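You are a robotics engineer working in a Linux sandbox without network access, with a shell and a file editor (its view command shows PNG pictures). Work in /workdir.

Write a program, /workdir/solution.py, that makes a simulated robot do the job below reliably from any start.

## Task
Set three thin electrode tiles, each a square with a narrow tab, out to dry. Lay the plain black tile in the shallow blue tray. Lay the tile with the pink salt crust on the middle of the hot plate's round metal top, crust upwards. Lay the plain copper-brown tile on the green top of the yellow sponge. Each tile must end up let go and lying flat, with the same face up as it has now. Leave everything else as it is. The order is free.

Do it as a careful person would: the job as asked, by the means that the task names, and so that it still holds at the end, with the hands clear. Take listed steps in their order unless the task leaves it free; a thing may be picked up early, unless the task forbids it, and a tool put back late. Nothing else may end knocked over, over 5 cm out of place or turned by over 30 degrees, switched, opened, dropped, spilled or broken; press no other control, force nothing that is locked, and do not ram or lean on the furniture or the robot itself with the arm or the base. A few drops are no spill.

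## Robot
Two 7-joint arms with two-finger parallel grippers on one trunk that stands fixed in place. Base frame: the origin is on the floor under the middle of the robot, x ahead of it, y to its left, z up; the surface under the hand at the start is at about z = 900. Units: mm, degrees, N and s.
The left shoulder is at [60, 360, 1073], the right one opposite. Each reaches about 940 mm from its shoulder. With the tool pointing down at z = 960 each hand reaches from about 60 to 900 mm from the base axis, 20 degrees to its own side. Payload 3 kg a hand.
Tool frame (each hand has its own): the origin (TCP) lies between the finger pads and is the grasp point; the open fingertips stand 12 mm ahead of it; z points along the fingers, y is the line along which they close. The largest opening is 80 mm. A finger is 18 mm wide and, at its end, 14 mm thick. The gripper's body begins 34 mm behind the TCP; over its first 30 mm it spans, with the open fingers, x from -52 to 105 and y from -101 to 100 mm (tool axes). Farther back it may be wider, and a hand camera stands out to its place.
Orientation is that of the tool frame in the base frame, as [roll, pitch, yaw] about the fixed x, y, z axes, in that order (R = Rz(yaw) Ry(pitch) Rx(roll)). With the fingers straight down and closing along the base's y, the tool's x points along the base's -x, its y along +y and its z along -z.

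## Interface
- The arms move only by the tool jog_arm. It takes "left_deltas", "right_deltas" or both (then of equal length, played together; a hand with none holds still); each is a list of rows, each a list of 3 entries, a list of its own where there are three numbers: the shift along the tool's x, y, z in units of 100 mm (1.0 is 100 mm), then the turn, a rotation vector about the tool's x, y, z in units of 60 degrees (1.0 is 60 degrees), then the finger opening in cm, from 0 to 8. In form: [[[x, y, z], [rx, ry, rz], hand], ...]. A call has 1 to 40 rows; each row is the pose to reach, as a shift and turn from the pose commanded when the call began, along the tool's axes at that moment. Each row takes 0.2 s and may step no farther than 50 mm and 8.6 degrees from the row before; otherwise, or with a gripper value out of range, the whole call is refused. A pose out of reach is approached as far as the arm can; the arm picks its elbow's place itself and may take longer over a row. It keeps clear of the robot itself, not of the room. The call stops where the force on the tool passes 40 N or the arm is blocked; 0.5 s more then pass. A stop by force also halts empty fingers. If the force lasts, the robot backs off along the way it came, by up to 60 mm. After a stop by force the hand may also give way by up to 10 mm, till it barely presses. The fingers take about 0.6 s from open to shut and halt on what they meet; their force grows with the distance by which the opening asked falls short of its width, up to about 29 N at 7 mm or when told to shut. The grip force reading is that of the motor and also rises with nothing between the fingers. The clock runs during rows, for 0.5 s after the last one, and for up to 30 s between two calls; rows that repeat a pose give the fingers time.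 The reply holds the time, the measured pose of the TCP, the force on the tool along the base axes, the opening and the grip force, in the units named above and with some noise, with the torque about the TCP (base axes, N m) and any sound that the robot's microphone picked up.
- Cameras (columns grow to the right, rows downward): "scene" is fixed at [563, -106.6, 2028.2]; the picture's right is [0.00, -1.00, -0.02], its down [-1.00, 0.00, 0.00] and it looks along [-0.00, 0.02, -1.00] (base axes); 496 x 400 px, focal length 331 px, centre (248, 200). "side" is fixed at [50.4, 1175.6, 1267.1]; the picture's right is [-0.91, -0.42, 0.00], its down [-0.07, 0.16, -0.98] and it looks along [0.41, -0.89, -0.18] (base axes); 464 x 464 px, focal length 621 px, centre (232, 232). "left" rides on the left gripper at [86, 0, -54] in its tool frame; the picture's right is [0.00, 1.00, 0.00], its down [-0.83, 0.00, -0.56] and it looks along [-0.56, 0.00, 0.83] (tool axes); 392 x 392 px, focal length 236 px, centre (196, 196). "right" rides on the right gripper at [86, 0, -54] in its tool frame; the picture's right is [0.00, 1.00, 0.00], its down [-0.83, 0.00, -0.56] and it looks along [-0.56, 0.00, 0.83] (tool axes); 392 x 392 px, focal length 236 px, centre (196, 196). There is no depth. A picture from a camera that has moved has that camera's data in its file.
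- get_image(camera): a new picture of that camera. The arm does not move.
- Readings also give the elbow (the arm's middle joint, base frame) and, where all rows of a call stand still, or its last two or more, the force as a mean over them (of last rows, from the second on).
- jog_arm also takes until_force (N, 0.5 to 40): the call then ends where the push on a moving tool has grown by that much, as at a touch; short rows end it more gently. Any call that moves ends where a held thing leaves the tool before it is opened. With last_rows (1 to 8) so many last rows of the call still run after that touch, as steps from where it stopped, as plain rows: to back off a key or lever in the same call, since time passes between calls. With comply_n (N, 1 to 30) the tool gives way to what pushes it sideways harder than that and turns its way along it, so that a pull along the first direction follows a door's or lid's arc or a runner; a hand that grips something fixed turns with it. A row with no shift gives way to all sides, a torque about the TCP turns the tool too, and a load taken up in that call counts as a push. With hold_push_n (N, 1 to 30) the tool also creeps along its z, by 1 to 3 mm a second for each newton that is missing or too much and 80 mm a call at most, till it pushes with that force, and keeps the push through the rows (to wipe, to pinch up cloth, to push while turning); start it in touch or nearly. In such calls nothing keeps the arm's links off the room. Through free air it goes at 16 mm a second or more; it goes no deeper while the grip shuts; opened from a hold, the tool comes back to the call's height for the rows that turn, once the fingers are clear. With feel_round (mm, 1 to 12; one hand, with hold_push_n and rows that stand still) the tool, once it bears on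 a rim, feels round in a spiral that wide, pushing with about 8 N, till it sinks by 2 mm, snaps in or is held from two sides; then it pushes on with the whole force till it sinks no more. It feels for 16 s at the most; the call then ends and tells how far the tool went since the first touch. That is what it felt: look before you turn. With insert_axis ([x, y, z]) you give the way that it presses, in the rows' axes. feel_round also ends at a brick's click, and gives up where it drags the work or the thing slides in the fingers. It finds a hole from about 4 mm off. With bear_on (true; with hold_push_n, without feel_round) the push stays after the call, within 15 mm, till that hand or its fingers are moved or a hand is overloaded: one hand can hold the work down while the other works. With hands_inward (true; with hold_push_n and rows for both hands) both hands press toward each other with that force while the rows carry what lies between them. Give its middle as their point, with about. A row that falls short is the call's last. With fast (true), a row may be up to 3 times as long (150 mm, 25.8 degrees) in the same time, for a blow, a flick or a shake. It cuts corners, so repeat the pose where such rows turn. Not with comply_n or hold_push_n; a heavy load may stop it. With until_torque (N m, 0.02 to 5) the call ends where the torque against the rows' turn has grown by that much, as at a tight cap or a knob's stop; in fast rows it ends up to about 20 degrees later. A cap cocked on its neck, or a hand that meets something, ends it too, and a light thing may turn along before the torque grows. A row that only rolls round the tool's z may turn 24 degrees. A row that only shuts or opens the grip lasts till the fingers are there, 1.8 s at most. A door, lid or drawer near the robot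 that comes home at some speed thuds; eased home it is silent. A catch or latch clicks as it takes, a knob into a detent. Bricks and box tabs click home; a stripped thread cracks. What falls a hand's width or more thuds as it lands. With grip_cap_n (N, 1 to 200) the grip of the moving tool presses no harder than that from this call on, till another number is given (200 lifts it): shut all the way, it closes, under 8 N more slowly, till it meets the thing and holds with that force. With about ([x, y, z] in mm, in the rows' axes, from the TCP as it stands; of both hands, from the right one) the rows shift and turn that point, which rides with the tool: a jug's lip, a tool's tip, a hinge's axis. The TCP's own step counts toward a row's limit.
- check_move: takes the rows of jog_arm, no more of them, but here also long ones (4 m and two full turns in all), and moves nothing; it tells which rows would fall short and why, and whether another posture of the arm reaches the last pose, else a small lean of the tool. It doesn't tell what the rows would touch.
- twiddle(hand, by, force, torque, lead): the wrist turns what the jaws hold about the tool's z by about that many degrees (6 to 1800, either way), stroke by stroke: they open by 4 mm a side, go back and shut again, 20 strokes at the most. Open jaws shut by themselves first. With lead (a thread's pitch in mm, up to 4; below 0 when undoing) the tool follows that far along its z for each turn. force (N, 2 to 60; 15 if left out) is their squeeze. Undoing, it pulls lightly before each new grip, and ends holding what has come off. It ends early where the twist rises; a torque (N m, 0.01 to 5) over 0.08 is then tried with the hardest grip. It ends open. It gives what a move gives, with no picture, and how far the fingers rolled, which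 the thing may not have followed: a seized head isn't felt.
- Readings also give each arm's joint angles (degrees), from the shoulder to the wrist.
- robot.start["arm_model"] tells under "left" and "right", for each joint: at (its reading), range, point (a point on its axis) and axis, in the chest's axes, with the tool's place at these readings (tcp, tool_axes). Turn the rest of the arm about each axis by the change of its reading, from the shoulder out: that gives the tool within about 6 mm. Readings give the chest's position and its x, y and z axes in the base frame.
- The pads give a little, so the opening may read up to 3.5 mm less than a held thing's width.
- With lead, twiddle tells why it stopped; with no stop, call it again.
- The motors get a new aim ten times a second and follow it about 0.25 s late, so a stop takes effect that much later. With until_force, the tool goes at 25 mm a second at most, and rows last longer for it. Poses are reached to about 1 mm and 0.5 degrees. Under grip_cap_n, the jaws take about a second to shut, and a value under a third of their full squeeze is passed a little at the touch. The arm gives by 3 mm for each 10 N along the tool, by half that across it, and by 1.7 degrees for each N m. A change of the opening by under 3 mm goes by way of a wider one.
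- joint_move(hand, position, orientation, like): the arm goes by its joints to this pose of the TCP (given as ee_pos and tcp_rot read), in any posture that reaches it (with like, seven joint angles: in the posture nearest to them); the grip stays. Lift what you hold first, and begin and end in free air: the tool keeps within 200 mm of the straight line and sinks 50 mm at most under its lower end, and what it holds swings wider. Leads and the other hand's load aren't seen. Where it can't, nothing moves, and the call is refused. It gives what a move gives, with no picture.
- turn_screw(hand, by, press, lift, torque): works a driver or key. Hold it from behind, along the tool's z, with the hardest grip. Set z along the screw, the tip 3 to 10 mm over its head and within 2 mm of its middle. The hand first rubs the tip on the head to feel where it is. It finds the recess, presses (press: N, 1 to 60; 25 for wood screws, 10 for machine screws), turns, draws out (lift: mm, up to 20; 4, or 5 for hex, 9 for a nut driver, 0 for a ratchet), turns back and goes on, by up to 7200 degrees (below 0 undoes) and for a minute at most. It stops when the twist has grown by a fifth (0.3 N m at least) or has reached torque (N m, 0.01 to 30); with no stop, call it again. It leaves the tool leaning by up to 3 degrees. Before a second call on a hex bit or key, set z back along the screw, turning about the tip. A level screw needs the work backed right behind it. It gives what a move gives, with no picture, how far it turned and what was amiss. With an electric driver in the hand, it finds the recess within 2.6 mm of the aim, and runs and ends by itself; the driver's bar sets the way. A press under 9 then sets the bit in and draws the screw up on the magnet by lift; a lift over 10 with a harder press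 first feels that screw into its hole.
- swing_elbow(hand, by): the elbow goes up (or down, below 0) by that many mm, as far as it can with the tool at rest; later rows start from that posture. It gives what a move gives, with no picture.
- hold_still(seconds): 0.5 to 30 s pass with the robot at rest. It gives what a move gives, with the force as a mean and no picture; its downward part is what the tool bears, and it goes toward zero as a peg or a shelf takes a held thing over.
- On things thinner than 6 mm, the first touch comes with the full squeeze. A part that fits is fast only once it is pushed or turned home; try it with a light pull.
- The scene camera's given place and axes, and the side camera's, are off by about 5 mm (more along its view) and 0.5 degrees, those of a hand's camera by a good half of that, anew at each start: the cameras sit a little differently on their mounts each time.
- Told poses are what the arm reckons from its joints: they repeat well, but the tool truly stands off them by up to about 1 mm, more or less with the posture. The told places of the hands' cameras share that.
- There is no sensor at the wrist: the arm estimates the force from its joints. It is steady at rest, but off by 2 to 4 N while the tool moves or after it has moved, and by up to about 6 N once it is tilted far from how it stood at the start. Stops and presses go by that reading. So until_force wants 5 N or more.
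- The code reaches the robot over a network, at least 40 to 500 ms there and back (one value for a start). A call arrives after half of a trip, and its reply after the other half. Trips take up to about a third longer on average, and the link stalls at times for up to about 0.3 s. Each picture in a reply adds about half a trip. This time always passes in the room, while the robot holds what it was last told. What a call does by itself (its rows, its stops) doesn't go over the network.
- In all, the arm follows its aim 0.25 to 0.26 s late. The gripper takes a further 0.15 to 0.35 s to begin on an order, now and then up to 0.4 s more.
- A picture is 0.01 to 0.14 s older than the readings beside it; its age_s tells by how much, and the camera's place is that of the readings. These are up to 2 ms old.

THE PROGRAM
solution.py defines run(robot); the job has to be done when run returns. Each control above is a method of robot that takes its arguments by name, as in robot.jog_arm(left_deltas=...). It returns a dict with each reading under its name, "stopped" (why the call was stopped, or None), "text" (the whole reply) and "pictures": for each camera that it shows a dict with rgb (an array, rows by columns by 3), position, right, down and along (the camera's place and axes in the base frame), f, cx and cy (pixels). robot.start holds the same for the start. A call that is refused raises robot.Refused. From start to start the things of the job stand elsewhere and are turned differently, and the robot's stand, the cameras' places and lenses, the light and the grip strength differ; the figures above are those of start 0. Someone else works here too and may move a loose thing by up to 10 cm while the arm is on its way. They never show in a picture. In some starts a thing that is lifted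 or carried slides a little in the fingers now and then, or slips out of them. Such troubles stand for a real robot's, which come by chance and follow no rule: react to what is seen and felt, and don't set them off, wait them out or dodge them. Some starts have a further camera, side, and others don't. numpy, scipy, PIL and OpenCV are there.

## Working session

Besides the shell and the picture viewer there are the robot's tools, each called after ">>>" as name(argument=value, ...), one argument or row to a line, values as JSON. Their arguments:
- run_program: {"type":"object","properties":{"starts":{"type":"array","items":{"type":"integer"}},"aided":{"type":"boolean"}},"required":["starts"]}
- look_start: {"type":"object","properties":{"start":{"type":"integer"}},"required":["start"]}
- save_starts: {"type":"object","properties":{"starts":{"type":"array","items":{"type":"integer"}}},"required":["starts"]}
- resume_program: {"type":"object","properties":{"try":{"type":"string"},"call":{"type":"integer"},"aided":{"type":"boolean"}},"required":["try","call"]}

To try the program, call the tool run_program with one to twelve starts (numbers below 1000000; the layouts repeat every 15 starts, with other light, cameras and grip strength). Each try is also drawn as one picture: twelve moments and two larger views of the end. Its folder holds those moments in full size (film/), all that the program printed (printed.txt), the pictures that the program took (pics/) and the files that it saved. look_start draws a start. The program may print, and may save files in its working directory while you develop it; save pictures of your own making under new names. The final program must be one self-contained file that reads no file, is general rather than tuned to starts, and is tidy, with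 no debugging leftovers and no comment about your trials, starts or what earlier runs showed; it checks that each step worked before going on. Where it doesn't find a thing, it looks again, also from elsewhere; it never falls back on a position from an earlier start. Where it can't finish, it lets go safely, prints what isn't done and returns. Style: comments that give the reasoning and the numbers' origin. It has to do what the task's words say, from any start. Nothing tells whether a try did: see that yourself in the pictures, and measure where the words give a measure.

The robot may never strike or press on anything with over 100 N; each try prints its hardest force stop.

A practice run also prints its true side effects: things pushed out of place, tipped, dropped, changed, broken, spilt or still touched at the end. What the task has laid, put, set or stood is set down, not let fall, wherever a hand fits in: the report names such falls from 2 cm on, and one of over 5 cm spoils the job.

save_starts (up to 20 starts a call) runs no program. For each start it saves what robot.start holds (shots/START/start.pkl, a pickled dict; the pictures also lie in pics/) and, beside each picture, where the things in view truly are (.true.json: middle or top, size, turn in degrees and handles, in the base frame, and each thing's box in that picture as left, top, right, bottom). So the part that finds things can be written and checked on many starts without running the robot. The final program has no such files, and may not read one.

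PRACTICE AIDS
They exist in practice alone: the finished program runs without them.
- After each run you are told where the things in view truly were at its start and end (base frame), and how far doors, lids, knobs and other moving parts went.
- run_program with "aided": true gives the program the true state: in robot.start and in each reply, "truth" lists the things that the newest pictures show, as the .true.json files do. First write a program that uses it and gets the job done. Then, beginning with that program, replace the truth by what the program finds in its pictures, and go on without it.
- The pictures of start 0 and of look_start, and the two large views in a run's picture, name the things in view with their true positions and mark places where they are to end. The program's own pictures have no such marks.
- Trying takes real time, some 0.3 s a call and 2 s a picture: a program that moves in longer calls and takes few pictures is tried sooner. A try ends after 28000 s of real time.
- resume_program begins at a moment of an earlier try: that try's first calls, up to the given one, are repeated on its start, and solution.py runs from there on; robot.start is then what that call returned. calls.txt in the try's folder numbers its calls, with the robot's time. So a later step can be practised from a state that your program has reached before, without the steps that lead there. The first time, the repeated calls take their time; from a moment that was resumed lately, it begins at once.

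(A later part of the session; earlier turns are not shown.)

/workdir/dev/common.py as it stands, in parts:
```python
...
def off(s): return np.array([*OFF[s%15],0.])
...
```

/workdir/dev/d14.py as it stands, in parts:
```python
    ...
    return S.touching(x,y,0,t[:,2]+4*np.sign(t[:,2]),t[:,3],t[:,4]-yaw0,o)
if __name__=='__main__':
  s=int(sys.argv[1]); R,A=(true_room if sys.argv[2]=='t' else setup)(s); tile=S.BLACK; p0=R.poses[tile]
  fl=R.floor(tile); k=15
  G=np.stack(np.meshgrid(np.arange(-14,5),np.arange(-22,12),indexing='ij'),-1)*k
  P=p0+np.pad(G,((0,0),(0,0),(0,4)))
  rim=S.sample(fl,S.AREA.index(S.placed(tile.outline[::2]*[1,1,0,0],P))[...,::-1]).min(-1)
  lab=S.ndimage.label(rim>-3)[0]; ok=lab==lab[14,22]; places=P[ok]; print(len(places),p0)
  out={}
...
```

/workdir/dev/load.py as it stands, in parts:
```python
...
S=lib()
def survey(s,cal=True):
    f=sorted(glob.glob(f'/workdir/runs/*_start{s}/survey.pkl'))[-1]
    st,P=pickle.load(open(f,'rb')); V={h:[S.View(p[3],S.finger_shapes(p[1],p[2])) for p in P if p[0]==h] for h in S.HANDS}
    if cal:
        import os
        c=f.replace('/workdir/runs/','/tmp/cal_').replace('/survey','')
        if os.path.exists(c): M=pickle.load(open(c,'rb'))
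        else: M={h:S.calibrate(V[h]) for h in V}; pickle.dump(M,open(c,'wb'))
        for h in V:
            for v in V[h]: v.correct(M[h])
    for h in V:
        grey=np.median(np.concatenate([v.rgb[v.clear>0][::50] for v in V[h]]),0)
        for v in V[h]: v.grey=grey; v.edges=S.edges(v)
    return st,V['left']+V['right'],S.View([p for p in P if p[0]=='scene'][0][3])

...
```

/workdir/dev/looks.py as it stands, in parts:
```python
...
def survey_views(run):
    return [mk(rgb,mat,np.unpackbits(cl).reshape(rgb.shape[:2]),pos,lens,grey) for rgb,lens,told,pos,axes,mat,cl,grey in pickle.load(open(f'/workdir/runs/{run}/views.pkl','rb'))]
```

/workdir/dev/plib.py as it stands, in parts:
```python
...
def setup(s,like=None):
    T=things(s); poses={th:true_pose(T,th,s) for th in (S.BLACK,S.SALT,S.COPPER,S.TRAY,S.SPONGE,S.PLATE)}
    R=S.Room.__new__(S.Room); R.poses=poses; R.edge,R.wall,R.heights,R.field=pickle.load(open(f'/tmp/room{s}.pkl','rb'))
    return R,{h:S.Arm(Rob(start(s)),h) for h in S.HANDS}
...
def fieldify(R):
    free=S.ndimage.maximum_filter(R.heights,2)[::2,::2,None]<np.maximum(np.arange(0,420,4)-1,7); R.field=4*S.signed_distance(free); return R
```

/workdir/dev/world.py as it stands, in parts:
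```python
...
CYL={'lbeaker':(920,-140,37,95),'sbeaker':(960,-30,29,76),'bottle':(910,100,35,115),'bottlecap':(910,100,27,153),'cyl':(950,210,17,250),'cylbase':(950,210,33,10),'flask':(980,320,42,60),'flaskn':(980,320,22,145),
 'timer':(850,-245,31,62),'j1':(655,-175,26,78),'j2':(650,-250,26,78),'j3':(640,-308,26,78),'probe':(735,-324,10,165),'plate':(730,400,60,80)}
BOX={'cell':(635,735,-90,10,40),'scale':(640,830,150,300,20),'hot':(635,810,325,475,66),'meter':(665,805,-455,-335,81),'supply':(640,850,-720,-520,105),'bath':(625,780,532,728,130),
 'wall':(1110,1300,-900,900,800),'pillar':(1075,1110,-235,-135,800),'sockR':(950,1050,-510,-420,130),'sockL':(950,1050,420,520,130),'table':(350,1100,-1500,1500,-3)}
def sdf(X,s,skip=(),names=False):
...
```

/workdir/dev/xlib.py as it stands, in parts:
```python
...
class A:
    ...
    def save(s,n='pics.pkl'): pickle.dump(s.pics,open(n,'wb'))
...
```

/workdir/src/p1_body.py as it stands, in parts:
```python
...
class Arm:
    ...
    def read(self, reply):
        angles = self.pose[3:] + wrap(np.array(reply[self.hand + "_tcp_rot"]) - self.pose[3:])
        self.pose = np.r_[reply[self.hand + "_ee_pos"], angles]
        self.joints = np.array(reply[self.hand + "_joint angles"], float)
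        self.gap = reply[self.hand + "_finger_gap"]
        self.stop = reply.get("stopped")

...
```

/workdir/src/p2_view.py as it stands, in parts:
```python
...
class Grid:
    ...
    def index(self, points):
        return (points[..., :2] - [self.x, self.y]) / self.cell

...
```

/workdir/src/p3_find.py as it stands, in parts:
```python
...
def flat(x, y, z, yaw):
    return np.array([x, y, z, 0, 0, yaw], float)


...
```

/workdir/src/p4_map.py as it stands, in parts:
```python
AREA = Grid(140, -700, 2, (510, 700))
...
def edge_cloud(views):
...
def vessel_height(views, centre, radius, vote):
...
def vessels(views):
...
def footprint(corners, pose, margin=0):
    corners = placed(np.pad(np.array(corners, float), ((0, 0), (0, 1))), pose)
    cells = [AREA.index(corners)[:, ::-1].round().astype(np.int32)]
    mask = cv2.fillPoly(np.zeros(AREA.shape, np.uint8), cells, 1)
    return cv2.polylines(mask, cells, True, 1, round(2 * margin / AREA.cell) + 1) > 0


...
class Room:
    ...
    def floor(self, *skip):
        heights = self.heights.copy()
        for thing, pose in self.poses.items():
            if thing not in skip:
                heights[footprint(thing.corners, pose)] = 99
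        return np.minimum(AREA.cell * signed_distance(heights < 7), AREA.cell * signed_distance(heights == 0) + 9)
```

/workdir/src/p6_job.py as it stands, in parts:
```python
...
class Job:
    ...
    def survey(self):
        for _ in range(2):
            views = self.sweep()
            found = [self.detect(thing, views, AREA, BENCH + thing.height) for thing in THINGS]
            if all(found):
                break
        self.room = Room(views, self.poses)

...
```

```bash
cd /workdir/dev; python - <<'E'
s=open('d14.py').read()
s=s.replace("  fl=R.floor(tile); k=15","""  if len(sys.argv)>3: R.heights[S.footprint(42*S.RING,S.flat(*(off(s)+[960,-30,0]),0))]=0; fieldify(R)
  fl=R.floor(tile); k=15""").replace("np.arange(-22,12)","np.arange(-12,6)").replace("lab[14,22]","lab[14,12]")
open('d14.py','w').write(s)
E
python d14.py 14 m x > /tmp/o14 & python d14.py 6 m x > /tmp/o6; wait; cut -c1-100 /tmp/o14; cut -c1-100 /tmp/o6; python d14.py 1 m
```

```text
182 [ 895.7  191.8  903.     0.     0.  -148. ]
7.578895807266235
press80 y from 166.8035063883143 to -88.1964936116857
1061   1  2 -1  4 11 12 15 18 18 18 15  8 14  7 10  3 -4   
1046   8  8  3  5 11 13 17 22 25 23 21 15 14 12 12 12  7  6
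1031  -3 -1  6  9 10 14 15 19 21 24 22 19 24 23 14 10 10  1
1016  -6  4  6  8 12 12 12 22 21 28 25 19 23 19 23 16  9  6
1001  -2  2        3  5 16 20 26 31 30 25 22 18 25 18 10   
 986  -1             -0 12 16 27 34 32 26 24 21 20 14      
 971                          20 29 31 29 25 19 15 18      
 956                          23 29 30 31 27 21 22 16 20   
 941                             33 37 35 33 31 30 27      
 926                                33 35 32 34 30 29      
 911                                34 36 35 32 37 29      
 896                                37 35 34 33 35 33 30   
 881                                37 39 40 36 35 33 27 31
 866                             42 41 38 40 41 39 41 34 32
 851                       39 41 44 42 43 41 42 40 43 41 38
 836                 29 37 40 39 39 38 38 39 41 40 41 41 38
tab y from 166.8035063883143 to -88.1964936116857
1061  -- -- -2 -0 -5 -8 -- -- -- -4  7 10  1 -- -- -- --   
1046  -- -- -5  4 -4 -- -- -- -- -9  1 13 11 -9 -- -- -- --
1031  -- -- -- -0 -3 -- -- -- -- -- -3 10 18 -5 -- -- -- --
1016  -- -- -- -- -- -- -- -- -- -- -2  5 15  5 -- -- -- --
1001  -- --       -- -- -- -- -- -8 -3  2 11  9 -7 -- --   
 986  --             -- -- -7 -5 -5 -2  5  9 10 -3 --      
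 971                           1 -3 -1  4  6  1 -7 --      
 956                           7  4  2  2 -0 -3 -- -- --   
 941                              9  4 -1 -2 -- -- --      
 926                                 6 -6 -7 -- -- --      
 911                                 4 -7 -- -- -6  3      
 896                                 8  2 -2  0  8  8  6   
 881                                17 12  7  8 14 13  9  6
 866                             33 23 18 15 14 16 18 13  8
 851                       32 33 36 30 25 20 15 15 18 18 10
 836                 31 35 34 33 27 23 24 22 17 15 16 19 12
sides y from 166.8035063883143 to -88.1964936116857
1061  -- -- -- -- -- -- -- -- -7 -3  7 -0 -- -- -- -- --   
1046  -- -- -- -- -- -- -- -- -- -6 -0  7 -1 -- -- -- -- --
1031  -- -- -- -6 -2 -6 -- -- -- -6 -6  4 10 -1 -- -- -- --
1016  -- -- -- -- -2 -4 -6 --  0 -9 -- -3  9  2 -4 -4 -4 --
1001  -- --       -6  3 -8 -4 -9 -- -- -6  5 12  7  1 -0   
 986  --             -3 -- -- -- -- -- -8  1  6 15  1      
 971                          -- -- -- -6  2  8 15  5      
 956                          -- -9 -8 -5 -1  7 10  4  8   
 941                             -9 -3 -3  0  4  5 12      
 926                                 3  1  2  8 12 12      
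 911                                 8  6  3  8 15 17      
 896                                13  5 12 18 26 21 17   
 881                                16 16 22 24 29 23 21 18
 866                             11 22 27 28 25 30 31 26 22
 851                       -0  6 18 27 26 30 26 29 28 27 27
 836                  2  6 11 16 26 35 26 32 29 29 25 24 27
171 [898.  -82.8 903.    0.    0.  -61. ]
7.208352565765381
press80 y from 92.18046458207883 to -162.8195354179212
1063  -- -7  1  5  3  7  7 10 12  8                        
1048  -3  0  4  3  9 14 12  9 16 17 13                     
1033   0  9 11 11 10 15 20 18 18 18 17 14 15 11 11 13 15 14
1018  -1  6 12 13 13 11 16 22 18 20 22 25 24 16  7 12 12 13
1003  -0 11 14 14 15 16 15 22 15 15 20 22 20 20 11 12 11  8
 988  -4  7  8 11 16 21 20 18 11 19 18 18 23 16 12  3      
 973        -2  6 11 18 21 19 19 14 22 21 12 10            
 958            8 12 22 18 13 15  9 17 21                  
 943               8 18 14 12 10 10 10                     
 928               3  8  8 12 10 12 10                     
 913                  8 13 10 12 13                        
 898                 11 17 15 16 16                        
 883                 17 16 15 19 18                        
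 868              19 24 23 23 21 17                        
 853           19 23 25 24 19 16 17 12                     
 838     18 23 24 22 25 21 19 11 11  8 10 10 13 16 19 16   
tab y from 92.18046458207883 to -162.8195354179212
1063  -- -- -- -- -- -- -- -- -- --                        
1048  -- -- -- -- -- -- -- -- -- -- --                     
1033  -- -- -- -- -- -- -- -- -- -- -- -- -- -- -- -- -- --
1018  -- -- -- -- -- -- -- -- -- -- -- -- -- -- -- -- -- --
1003  -- -- -- -- -- -- -- -- -- -- -- -- -- -- -- -- -- --
 988  -- -- -- -- -- -- -- -- -- -- -- -- -- -- -- --      
 973        -- -- -- -- -- -- -- -- -- -- -- --            
 958           -- -5 -- -- -- -- -- -- --                  
 943              -9 -7 -8 -9 -- -- --                     
 928              -5 -3 -6 -8 -- -- --                     
 913                 -1 -2 -3 -- --                        
 898                 -3 -4 -8 -4 -3                        
 883                 -3 -4 -2  1  2                        
 868              -4 -5 -5 -1  2  2                        
 853           -2 -6 -7 -3 -1 -1  1  1                     
 838     -8 -2 -6 -3 -4 -5 -7 -6 -4  0 -1 -9 -8 -- -- --   
sides y from 92.18046458207883 to -162.8195354179212
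1063  -- -- -- -- -- -- -- -6 -- --                        
1048  -- -- -- -- -- -- -- -8 -2 -2  0                     
1033  -- -- -- -- -- -- -- -- -6  1  5  6  3  2 -2 -- -3  3
1018  -- -- -- -- -- -- -- -- -- -3 -1  4  1 -3 -3 -8  2 -1
1003  -- -- -- -- -- -- -- -- -- -8 -0  4  6  3  1 -1 -6 --
 988  -- -- -- -- -- -- -- -- -6 -- -- -0  4  5 -2 -1      
 973        -- -- -- -- -5 -7 -9 -8 -- -8 -2 -2            
 958           -- -6 -6 -7 -8 -5 -3 -8 --                  
 943              -- -6 -1 -1 -3 -5 -5                     
 928               3 -4 -1 -0  1  0 -6                     
 913                  1  2  2 -3 -3                        
 898                 -5  1 -2 -6 -4                        
 883                 -6  0 -6 -5 -5                        
 868              -6 -2  5 -4 -3 -5                        
 853           -5 -6 -2 -2  1 -6 -6 -8                     
 838      3  0 -5 -5 -4  1  5 -6 -- -7 -7 -7 -4 -4  1  1   
138 [ 855.9 -159.8  903.     0.     0.    74. ]
6.0329015254974365
press80 y from -84.7833413748589 to -339.7833413748589
1066  --                                            5  2 -3
1051   4 -1                                8  7  5  9  9  5
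1036   4 -2 -1 -4 -0  2  7 11 14 12 11 11 10 11 11 10 11  8
1021  -4 -1  6 -1 -1  3  8 14 14 14 14 14 14  9  8 10 14 11
1006  -1  0  1  4 -1 -0  8  9 13 16 17 16 15 16 13 14 10 12
 991      5  6  1 -1 -2  8 13 15 14 16 22 18 18 16 17 16 16
 976                     7 10 12 17 14 21 21 17 19 19 18 18
 961                          15 18 17 16 18 19 20 18 20 20
 946                             15 15 16 16 20 25 21 21 17
 931                                10 15 15 23 23 27 26 17
 916                                   10 14 17 17 24 25 23
 901                                            22 17 27 20
 886                                               25 23 14
 871                                                  14 11
tab y from -84.7833413748589 to -339.7833413748589
1066  --                                           -- -- --
1051  -- --                               -- -- -- -- -- --
1036  -- -- -- -- -- -- -- -- -- -- -- -- -- -- -- -- -- --
1021  -- -- -- -- -- -- -- -- -- -- -- -- -- -- -- -- -- --
1006  -- -- -- -- -- -- -- -- -- -- -- -- -- -- -- -- -- -8
 991     -- -- -- -- -- -- -- -- -- -- -- -- -- -- -- -- --
 976                    -- -- -- -- -- -- -5 -3 -4 -- -- --
 961                          -- -- -8 -4  1  0 -3 -4 -5 --
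 946                             -- -2  1  3  4 -8 -5 -7 -6
 931                                -8 -5 -4 -1 -6 -- -9 -7
 916                                   -- -9 -- -9 -- -- -7
 901                                            -- -- -9 -5
 886                                               -- -- --
 871                                                  -- -8
sides y from -84.7833413748589 to -339.7833413748589
1066  --                                           -- -- --
1051  -- --                               -5 -- -- -- -- --
1036  -- -4 -4 -- -- -- -- -- -- -4 -2 -4 -4 -4 -7 -- -- --
1021  -- -9 -5 -- -- -- -- -- -- -5  2 -1 -3 -6 -6 -3 -8 --
1006  -6  1 -- -- -- -- -- -- -- -6  2 -4 -5 -4 -5 -5 -- --
 991     -- -- -- -- -- -- -- -7 -2  1 -4 -2 -2 -4 -1 -6 --
 976                    -- -4  1  1 -2 -5 -4 -0  2  2 -4 --
 961                           4  0 -1 -2 -3 -2  6  4 -1 --
 946                             -2 -5 -5 -4  1  5  6  2 -1
 931                                -5 -4 -2  4  5  5  7  0
 916                                   -6  0  4  8 10  7  2
 901                                             8  4  3 -1
 886                                                7  3 -2
 871                                                  -0  1
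```

```bash
cd /workdir/dev; cat > maps.py <<'E'
from plib import *
def picture(H,s,k=2.2):
    o=off(s); i0,j0=np.round(S.AREA.index(o+[600,-400,0])).astype(int); H=np.float32(H[i0:i0+270,j0:j0+340])
    im=cv2.applyColorMap(np.uint8(np.clip((H+15)*1.3,0,255)),cv2.COLORMAP_TURBO)[...,::-1].copy(); im[H==0]=255
    im=cv2.resize(im,None,fx=k,fy=k,interpolation=cv2.INTER_NEAREST)
    q=lambda x,y:(int((y+400)/2*k),int((x-600)/2*k))
    for x,y,r,h in world.CYL.values(): cv2.circle(im,q(x,y),int(r/2*k),(0,0,0),1)
    for x0,x1,y0,y1,h in world.BOX.values(): cv2.rectangle(im,q(x0,y0),q(x1,y1),(0,0,0),1)
    im=im[::-1,::-1].copy()
    for n,(x,y,r,h) in world.CYL.items():
        m=np.hypot(*(np.indices(H.shape)*2-np.array([x-600,y+400])[:,None,None]))<r
        if m.any() and n[-1] not in 'pe' : u,v=q(x,y); cv2.putText(im,'%d/%d'%(H[m].max(),h),(im.shape[1]-u-25,im.shape[0]-v),0,.45,(0,0,0),1)
    return im
if __name__=='__main__':
    ims=[]
    for a in sys.argv[1:]:
        if '_' in a: s=int(a.split('start')[1]); H=pickle.load(open(f'/workdir/runs/{a}/room.pkl','rb'))[2]
        else: s=int(a); H=pickle.load(open(f'/tmp/room{s}.pkl','rb'))[2]
        ims.append(picture(H,s))
    if len(ims)%2: ims.append(ims[0]*0)
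    save(np.vstack([np.hstack(ims[i:i+2]) for i in range(0,len(ims),2)]))
E
python maps.py 1 6 14 015_start18
```

```text
(no output)
```

View /tmp/a.png

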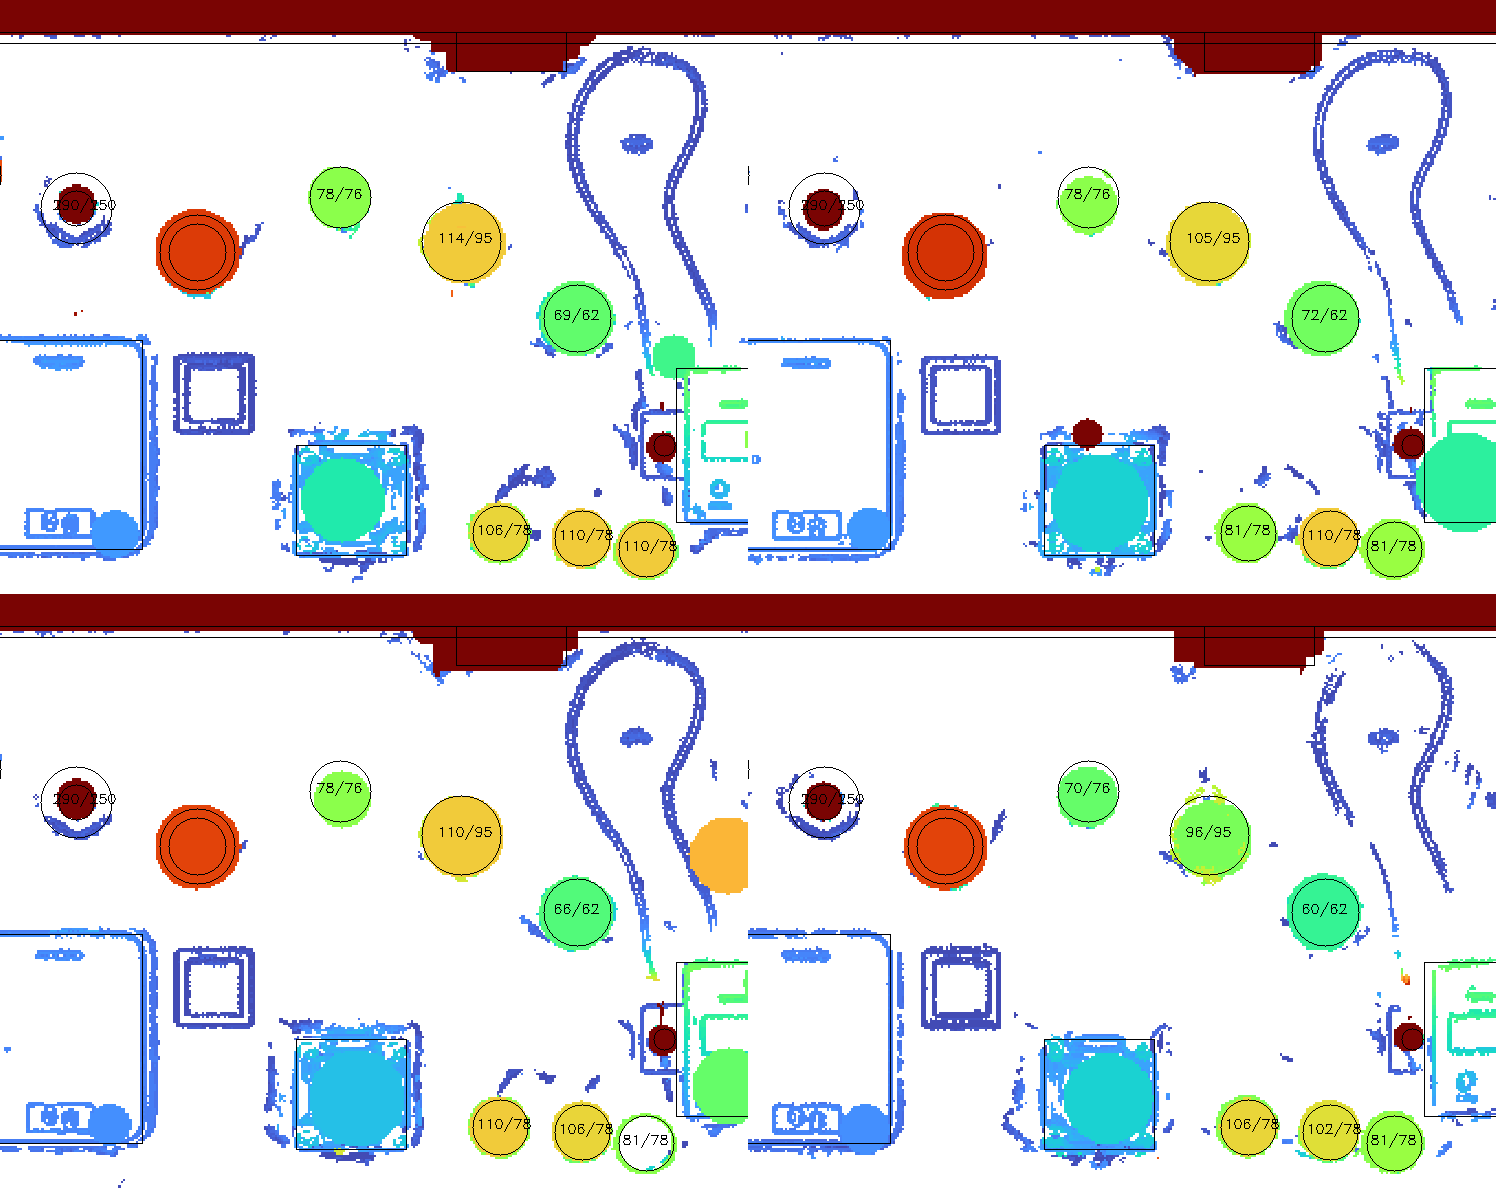

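```bash
cd /workdir/dev; ls /workdir/runs/*/survey.pkl /workdir/runs/*/views.pkl | sed 's/.*runs.//' | tr '\n' ' '; cat > d15.py <<'E'
from plib import *
from looks import survey_views
def allviews():
    for f in sorted(glob.glob('/workdir/runs/*/survey.pkl')):
        s=int(f.split('start')[1].split('/')[0])
        if f==sorted(glob.glob(f'/workdir/runs/*_start{s}/survey.pkl'))[-1]: yield str(s),s,lambda s=s:survey(s)[1]
    for f in sorted(glob.glob('/workdir/runs/*/views.pkl')):
        r=f.split('/')[3]; yield r,int(r.split('start')[1]),lambda r=r:survey_views(r)
if __name__=='__main__':
  for i,(n,s,get) in enumerate(allviews()):
    if i%2!=int(sys.argv[1]): continue
    V=get(); ve=S.vessels(V); P=S.edge_cloud(V)
    pickle.dump((ve,P,[S.vessel_height(V,*v) for v in ve]),open(f'/tmp/ves_{n}.pkl','wb'))
E
python d15.py 0 & python d15.py 1; wait; ls /tmp/ves_* | wc -l
```

```text
011_start0/survey.pkl 011_start1/survey.pkl 011_start11/survey.pkl 011_start14/survey.pkl 011_start6/survey.pkl 011_start7/survey.pkl 014_start17/views.pkl 014_start20/views.pkl 014_start23/views.pkl 015_start18/views.pkl 015_start22/views.pkl 015_start24/views.pkl 015_start30/views.pkl 13
```

```bash
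cd /workdir/dev; cat > d16.py <<'E'
from plib import *
rows={}
for f in sorted(glob.glob('/tmp/ves_*.pkl')):
    n=f[9:-4]; s=int(n.split('start')[-1]); ve,P,H=pickle.load(open(f,'rb')); o=off(s)
    for (c,r,v),h in zip(ve,H):
        x,y=c.real-o[0],c.imag-o[1]
        if x<620 or not -330<y<350: continue
        k=min(world.CYL,key=lambda k:np.hypot(world.CYL[k][0]-x,world.CYL[k][1]-y)); d=np.hypot(world.CYL[k][0]-x,world.CYL[k][1]-y)
        if d<9: rows.setdefault(k,[]).append('%.2f/%.0f/%.0f/%.0f'%(v,d,r,h))
        else: rows.setdefault('ghost',[]).append('%s(%.0f,%.0f)%.2f/%.0f/%.0f'%(s,x,y,v,r,h))
for k,v in rows.items():
    if k in('sbeaker','lbeaker','cyl','flask','probe','ghost','bottle'): print(k,len(v),' '.join(v))
E
python d16.py
```

```text
bottle 13 0.61/5/34/102 0.64/2/34/102 0.59/4/34/102 0.58/3/34/158 0.61/2/34/94 0.64/3/34/102 0.63/1/35/102 0.63/4/34/98 0.57/1/35/162 0.60/1/34/102 0.49/1/35/162 0.52/4/36/166 0.63/2/34/102
lbeaker 13 0.58/3/32/78 0.59/1/34/102 0.48/3/33/102 0.52/2/34/110 0.51/6/32/74 0.61/2/33/106 0.59/5/32/110 0.55/4/32/74 0.63/5/33/110 0.51/2/32/106 0.57/3/34/110 0.58/3/34/114 0.55/2/33/102
probe 12 0.49/4/10/290 0.52/0/10/290 0.44/2/10/290 0.55/1/10/290 0.52/2/10/290 0.51/1/11/290 0.60/0/11/290 0.42/3/10/290 0.49/1/11/290 0.41/2/10/290 0.57/1/11/290 0.57/0/10/290
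ghost 82 0(1112,-103)0.40/10/290 0(674,-45)0.36/41/66 0(653,174)0.28/16/58 0(754,312)0.28/10/290 0(1081,-181)0.25/41/146 0(653,230)0.23/20/54 17(679,-43)0.43/40/74 17(1187,-166)0.42/10/290 17(788,312)0.29/10/62 17(1166,-198)0.27/10/290 17(657,208)0.26/16/62 17(1139,-236)0.24/28/142 17(1126,-93)0.23/10/290 17(1147,-155)0.22/23/138 20(1087,-122)0.32/10/290 20(683,-47)0.28/41/58 20(652,174)0.28/16/58 20(706,313)0.28/11/78 23(1177,-191)0.44/10/290 23(676,-50)0.40/34/62 23(1131,-118)0.31/10/290 23(1222,-232)0.25/28/90 23(657,226)0.24/16/58 23(653,178)0.23/18/46 23(845,-316)0.23/14/290 18(1151,-116)0.38/36/134 18(768,310)0.36/12/78 18(680,-49)0.35/37/58 18(652,172)0.29/19/62 18(1152,-193)0.27/11/290 22(680,-42)0.45/40/74 22(1187,-166)0.41/10/290 22(790,311)0.31/12/62 22(1114,-107)0.29/14/290 22(1162,-197)0.27/10/290 22(657,208)0.24/16/66 22(763,-323)0.23/20/290 24(1166,-180)0.42/10/290 24(677,-51)0.37/34/78 24(1216,-179)0.32/10/290 24(1134,-225)0.27/36/166 24(991,246)0.25/38/62 24(772,24)0.25/34/78 24(656,177)0.24/17/46 24(804,311)0.23/12/54 24(1118,-109)0.22/10/290 30(1101,-120)0.32/24/134 30(652,174)0.32/17/58 30(670,-21)0.31/41/62 30(738,314)0.29/12/290 30(644,-77)0.25/12/58 30(1151,-252)0.23/38/114 30(651,211)0.22/17/62 1(1193,-198)0.37/10/290 1(1115,-108)0.33/10/290 1(684,-33)0.33/34/70 1(811,311)0.28/10/290 1(653,174)0.27/18/58 1(1144,-158)0.24/15/290 1(1110,-250)0.22/10/290 11(680,-43)0.41/41/74 11(1173,-180)0.39/10/290 11(1110,-107)0.30/14/290 11(789,312)0.30/10/58 11(655,214)0.24/15/62 11(1139,-230)0.23/41/134 14(1179,-184)0.39/14/290 14(680,-46)0.32/40/58 14(1166,-152)0.30/10/290 14(656,179)0.25/16/54 14(1106,-110)0.24/10/290 6(681,-41)0.40/40/66 6(1116,-112)0.38/10/290 6(1091,-127)0.33/10/290 6(744,-30)0.26/10/290 6(657,168)0.23/16/50 7(680,-44)0.42/41/74 7(1177,-182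)0.36/10/290 7(778,310)0.29/12/86 7(850,-302)0.28/10/290 7(1152,-124)0.27/10/290 7(657,214)0.23/15/78
cyl 13 0.38/1/14/290 0.46/1/15/290 0.36/1/14/290 0.50/1/16/290 0.34/0/14/290 0.47/3/14/290 0.50/3/14/290 0.41/1/15/290 0.50/3/14/290 0.39/2/14/290 0.54/2/14/290 0.56/2/14/290 0.52/1/14/290
flask 11 0.29/6/32/142 0.30/4/32/142 0.35/1/34/126 0.29/1/30/154 0.30/4/32/142 0.28/4/32/138 0.31/5/36/146 0.25/3/34/142 0.33/4/32/146 0.35/1/34/154 0.34/1/33/130
sbeaker 12 0.26/6/26/74 0.39/2/25/74 0.40/4/24/74 0.29/6/24/70 0.42/3/24/78 0.42/3/25/78 0.27/5/26/74 0.32/1/25/78 0.33/3/24/74 0.37/9/22/78 0.38/8/22/78 0.37/3/24/74
```

```bash
cd /workdir/dev; cat > d17.py <<'E'
from plib import *
from scipy.sparse.csgraph import connected_components
G=[];T=[]
for f in sorted(glob.glob('/tmp/ves_*.pkl')):
    n=f[9:-4]; s=int(n.split('start')[-1]); ve,P,H=pickle.load(open(f,'rb')); o=off(s)
    Q=P-o; P=P[(Q[:,0]>620)&(Q[:,0]<1090)&(np.abs(Q[:,1])<330)&(P[:,2]>915)]
    d=world.sdf(P,s,('table',)); t=S.cKDTree(P); cnt=t.query_ball_point(P,12,return_length=True)
    G.append(cnt[d>10]); T.append(cnt[d<3])
    bad=(d>10)&(cnt>=15); print(n,len(P),(d>10).sum(),sorted(set(map(tuple,(np.round((P[bad]-o)/10)*10).astype(int).tolist())))[:6])
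G=np.concatenate(G);T=np.concatenate(T)
for k in (5,8,10,15,20,30): print(k,(G>=k).sum(),(T>=k).mean().round(3))
E
python d17.py
```

```text
0 37670 926 [(620, -50, 920), (620, -50, 930), (620, -40, 920), (620, -40, 930), (620, -30, 920), (620, -30, 930)]
014_start17 51513 592 [(630, 200, 920), (630, 210, 920), (630, 220, 920), (660, 30, 930), (670, 20, 920), (680, 20, 920)]
014_start20 36429 282 [(620, -50, 920), (620, -40, 920), (620, -30, 920), (620, 220, 920), (620, 230, 920), (630, 170, 920)]
014_start23 49465 428 [(630, 220, 920), (630, 230, 920), (630, 240, 920), (630, 250, 920), (630, 310, 920), (650, 300, 930)]
015_start18 36201 372 [(620, -50, 920), (620, -40, 920), (620, -30, 920), (630, -10, 950), (630, 0, 950), (630, 20, 920)]
015_start22 48229 634 [(630, 190, 920), (630, 200, 920), (630, 210, 920), (630, 220, 920), (630, 220, 930), (630, 230, 920)]
015_start24 44388 407 [(670, -110, 920), (670, -100, 920), (670, -100, 930), (680, -110, 920), (680, -100, 920), (690, -100, 920)]
015_start30 43664 591 [(620, -220, 950), (620, -50, 920), (620, -40, 920), (620, -30, 920), (630, -220, 940), (630, -220, 950)]
1 53550 552 [(660, -100, 920), (670, -100, 920), (670, 20, 920), (670, 20, 930), (680, -110, 920), (680, -110, 930)]
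11 47559 490 [(630, 220, 920), (630, 230, 920), (630, 260, 920), (630, 270, 920), (660, 30, 930), (710, -320, 920)]
14 45745 994 [(630, -30, 990), (630, -30, 1000), (650, -100, 920), (650, 300, 930), (660, -100, 920), (660, -100, 930)]
6 59961 565 [(630, 200, 920), (630, 270, 920), (640, -220, 990), (650, -220, 990), (650, -110, 920), (650, -100, 920)]
7 46742 520 [(630, 220, 920), (630, 230, 920), (630, 240, 920), (630, 250, 920), (630, 260, 920), (630, 270, 920)]
5 7259 1.0
8 7048 0.999
10 6968 0.999
15 6626 0.997
20 6295 0.996
30 5579 0.991
```

```bash
cd /workdir/dev; sed -i 's/Q\[:,0\]>620/Q[:,0]>760/; s/np.abs(Q\[:,1\])<330/np.abs(Q[:,1])<270/; s/P\[:,2\]>915/P[:,2]>925/; s/d>10/d>7/g; s/cnt>=15/cnt>=20/' d17.py; python d17.py
```

```text
0 6350 163 [(860, -210, 930), (860, 100, 960), (870, -210, 930), (870, -200, 930), (870, -140, 1000), (870, 80, 960)]
014_start17 9389 59 [(870, -210, 930), (880, -210, 930), (880, -200, 930), (880, -200, 940), (950, 100, 960), (960, 100, 960)]
014_start20 6582 51 [(870, 90, 930), (870, 90, 940), (870, 90, 960), (870, 100, 930), (870, 100, 960), (880, -150, 980)]
014_start23 9184 33 [(870, 90, 940), (1080, -120, 930), (1090, -250, 940), (1090, -240, 940), (1090, -120, 930), (1090, -120, 940)]
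015_start18 7488 65 [(870, -140, 980), (870, -140, 1000), (870, 90, 960), (880, -150, 1000), (880, -140, 980), (880, -140, 1000)]
015_start22 8277 45 [(870, 100, 940), (880, -210, 930), (880, -200, 930), (880, -140, 970), (880, -140, 1000), (880, -130, 1000)]
015_start24 7635 9 []
015_start30 7967 48 [(820, -220, 960), (870, -210, 930), (870, -200, 930), (880, -210, 930), (880, -200, 930), (880, -150, 1000)]
1 8812 130 [(870, 90, 940), (870, 90, 1040), (880, -150, 940), (880, 80, 1040), (880, 90, 1040), (920, -40, 950)]
11 8502 34 [(870, -210, 930), (880, -210, 930), (880, -200, 930), (950, 100, 960)]
14 7183 40 [(830, 190, 930), (830, 200, 930)]
6 9629 30 [(870, 80, 960), (870, 100, 960), (870, 110, 940), (870, 120, 940), (920, -110, 1000), (920, -100, 1000)]
7 8346 31 [(880, -140, 1000), (900, 130, 1030), (950, 100, 960)]
5 730 0.999
8 690 0.998
10 669 0.996
15 622 0.992
20 558 0.986
30 398 0.971
```

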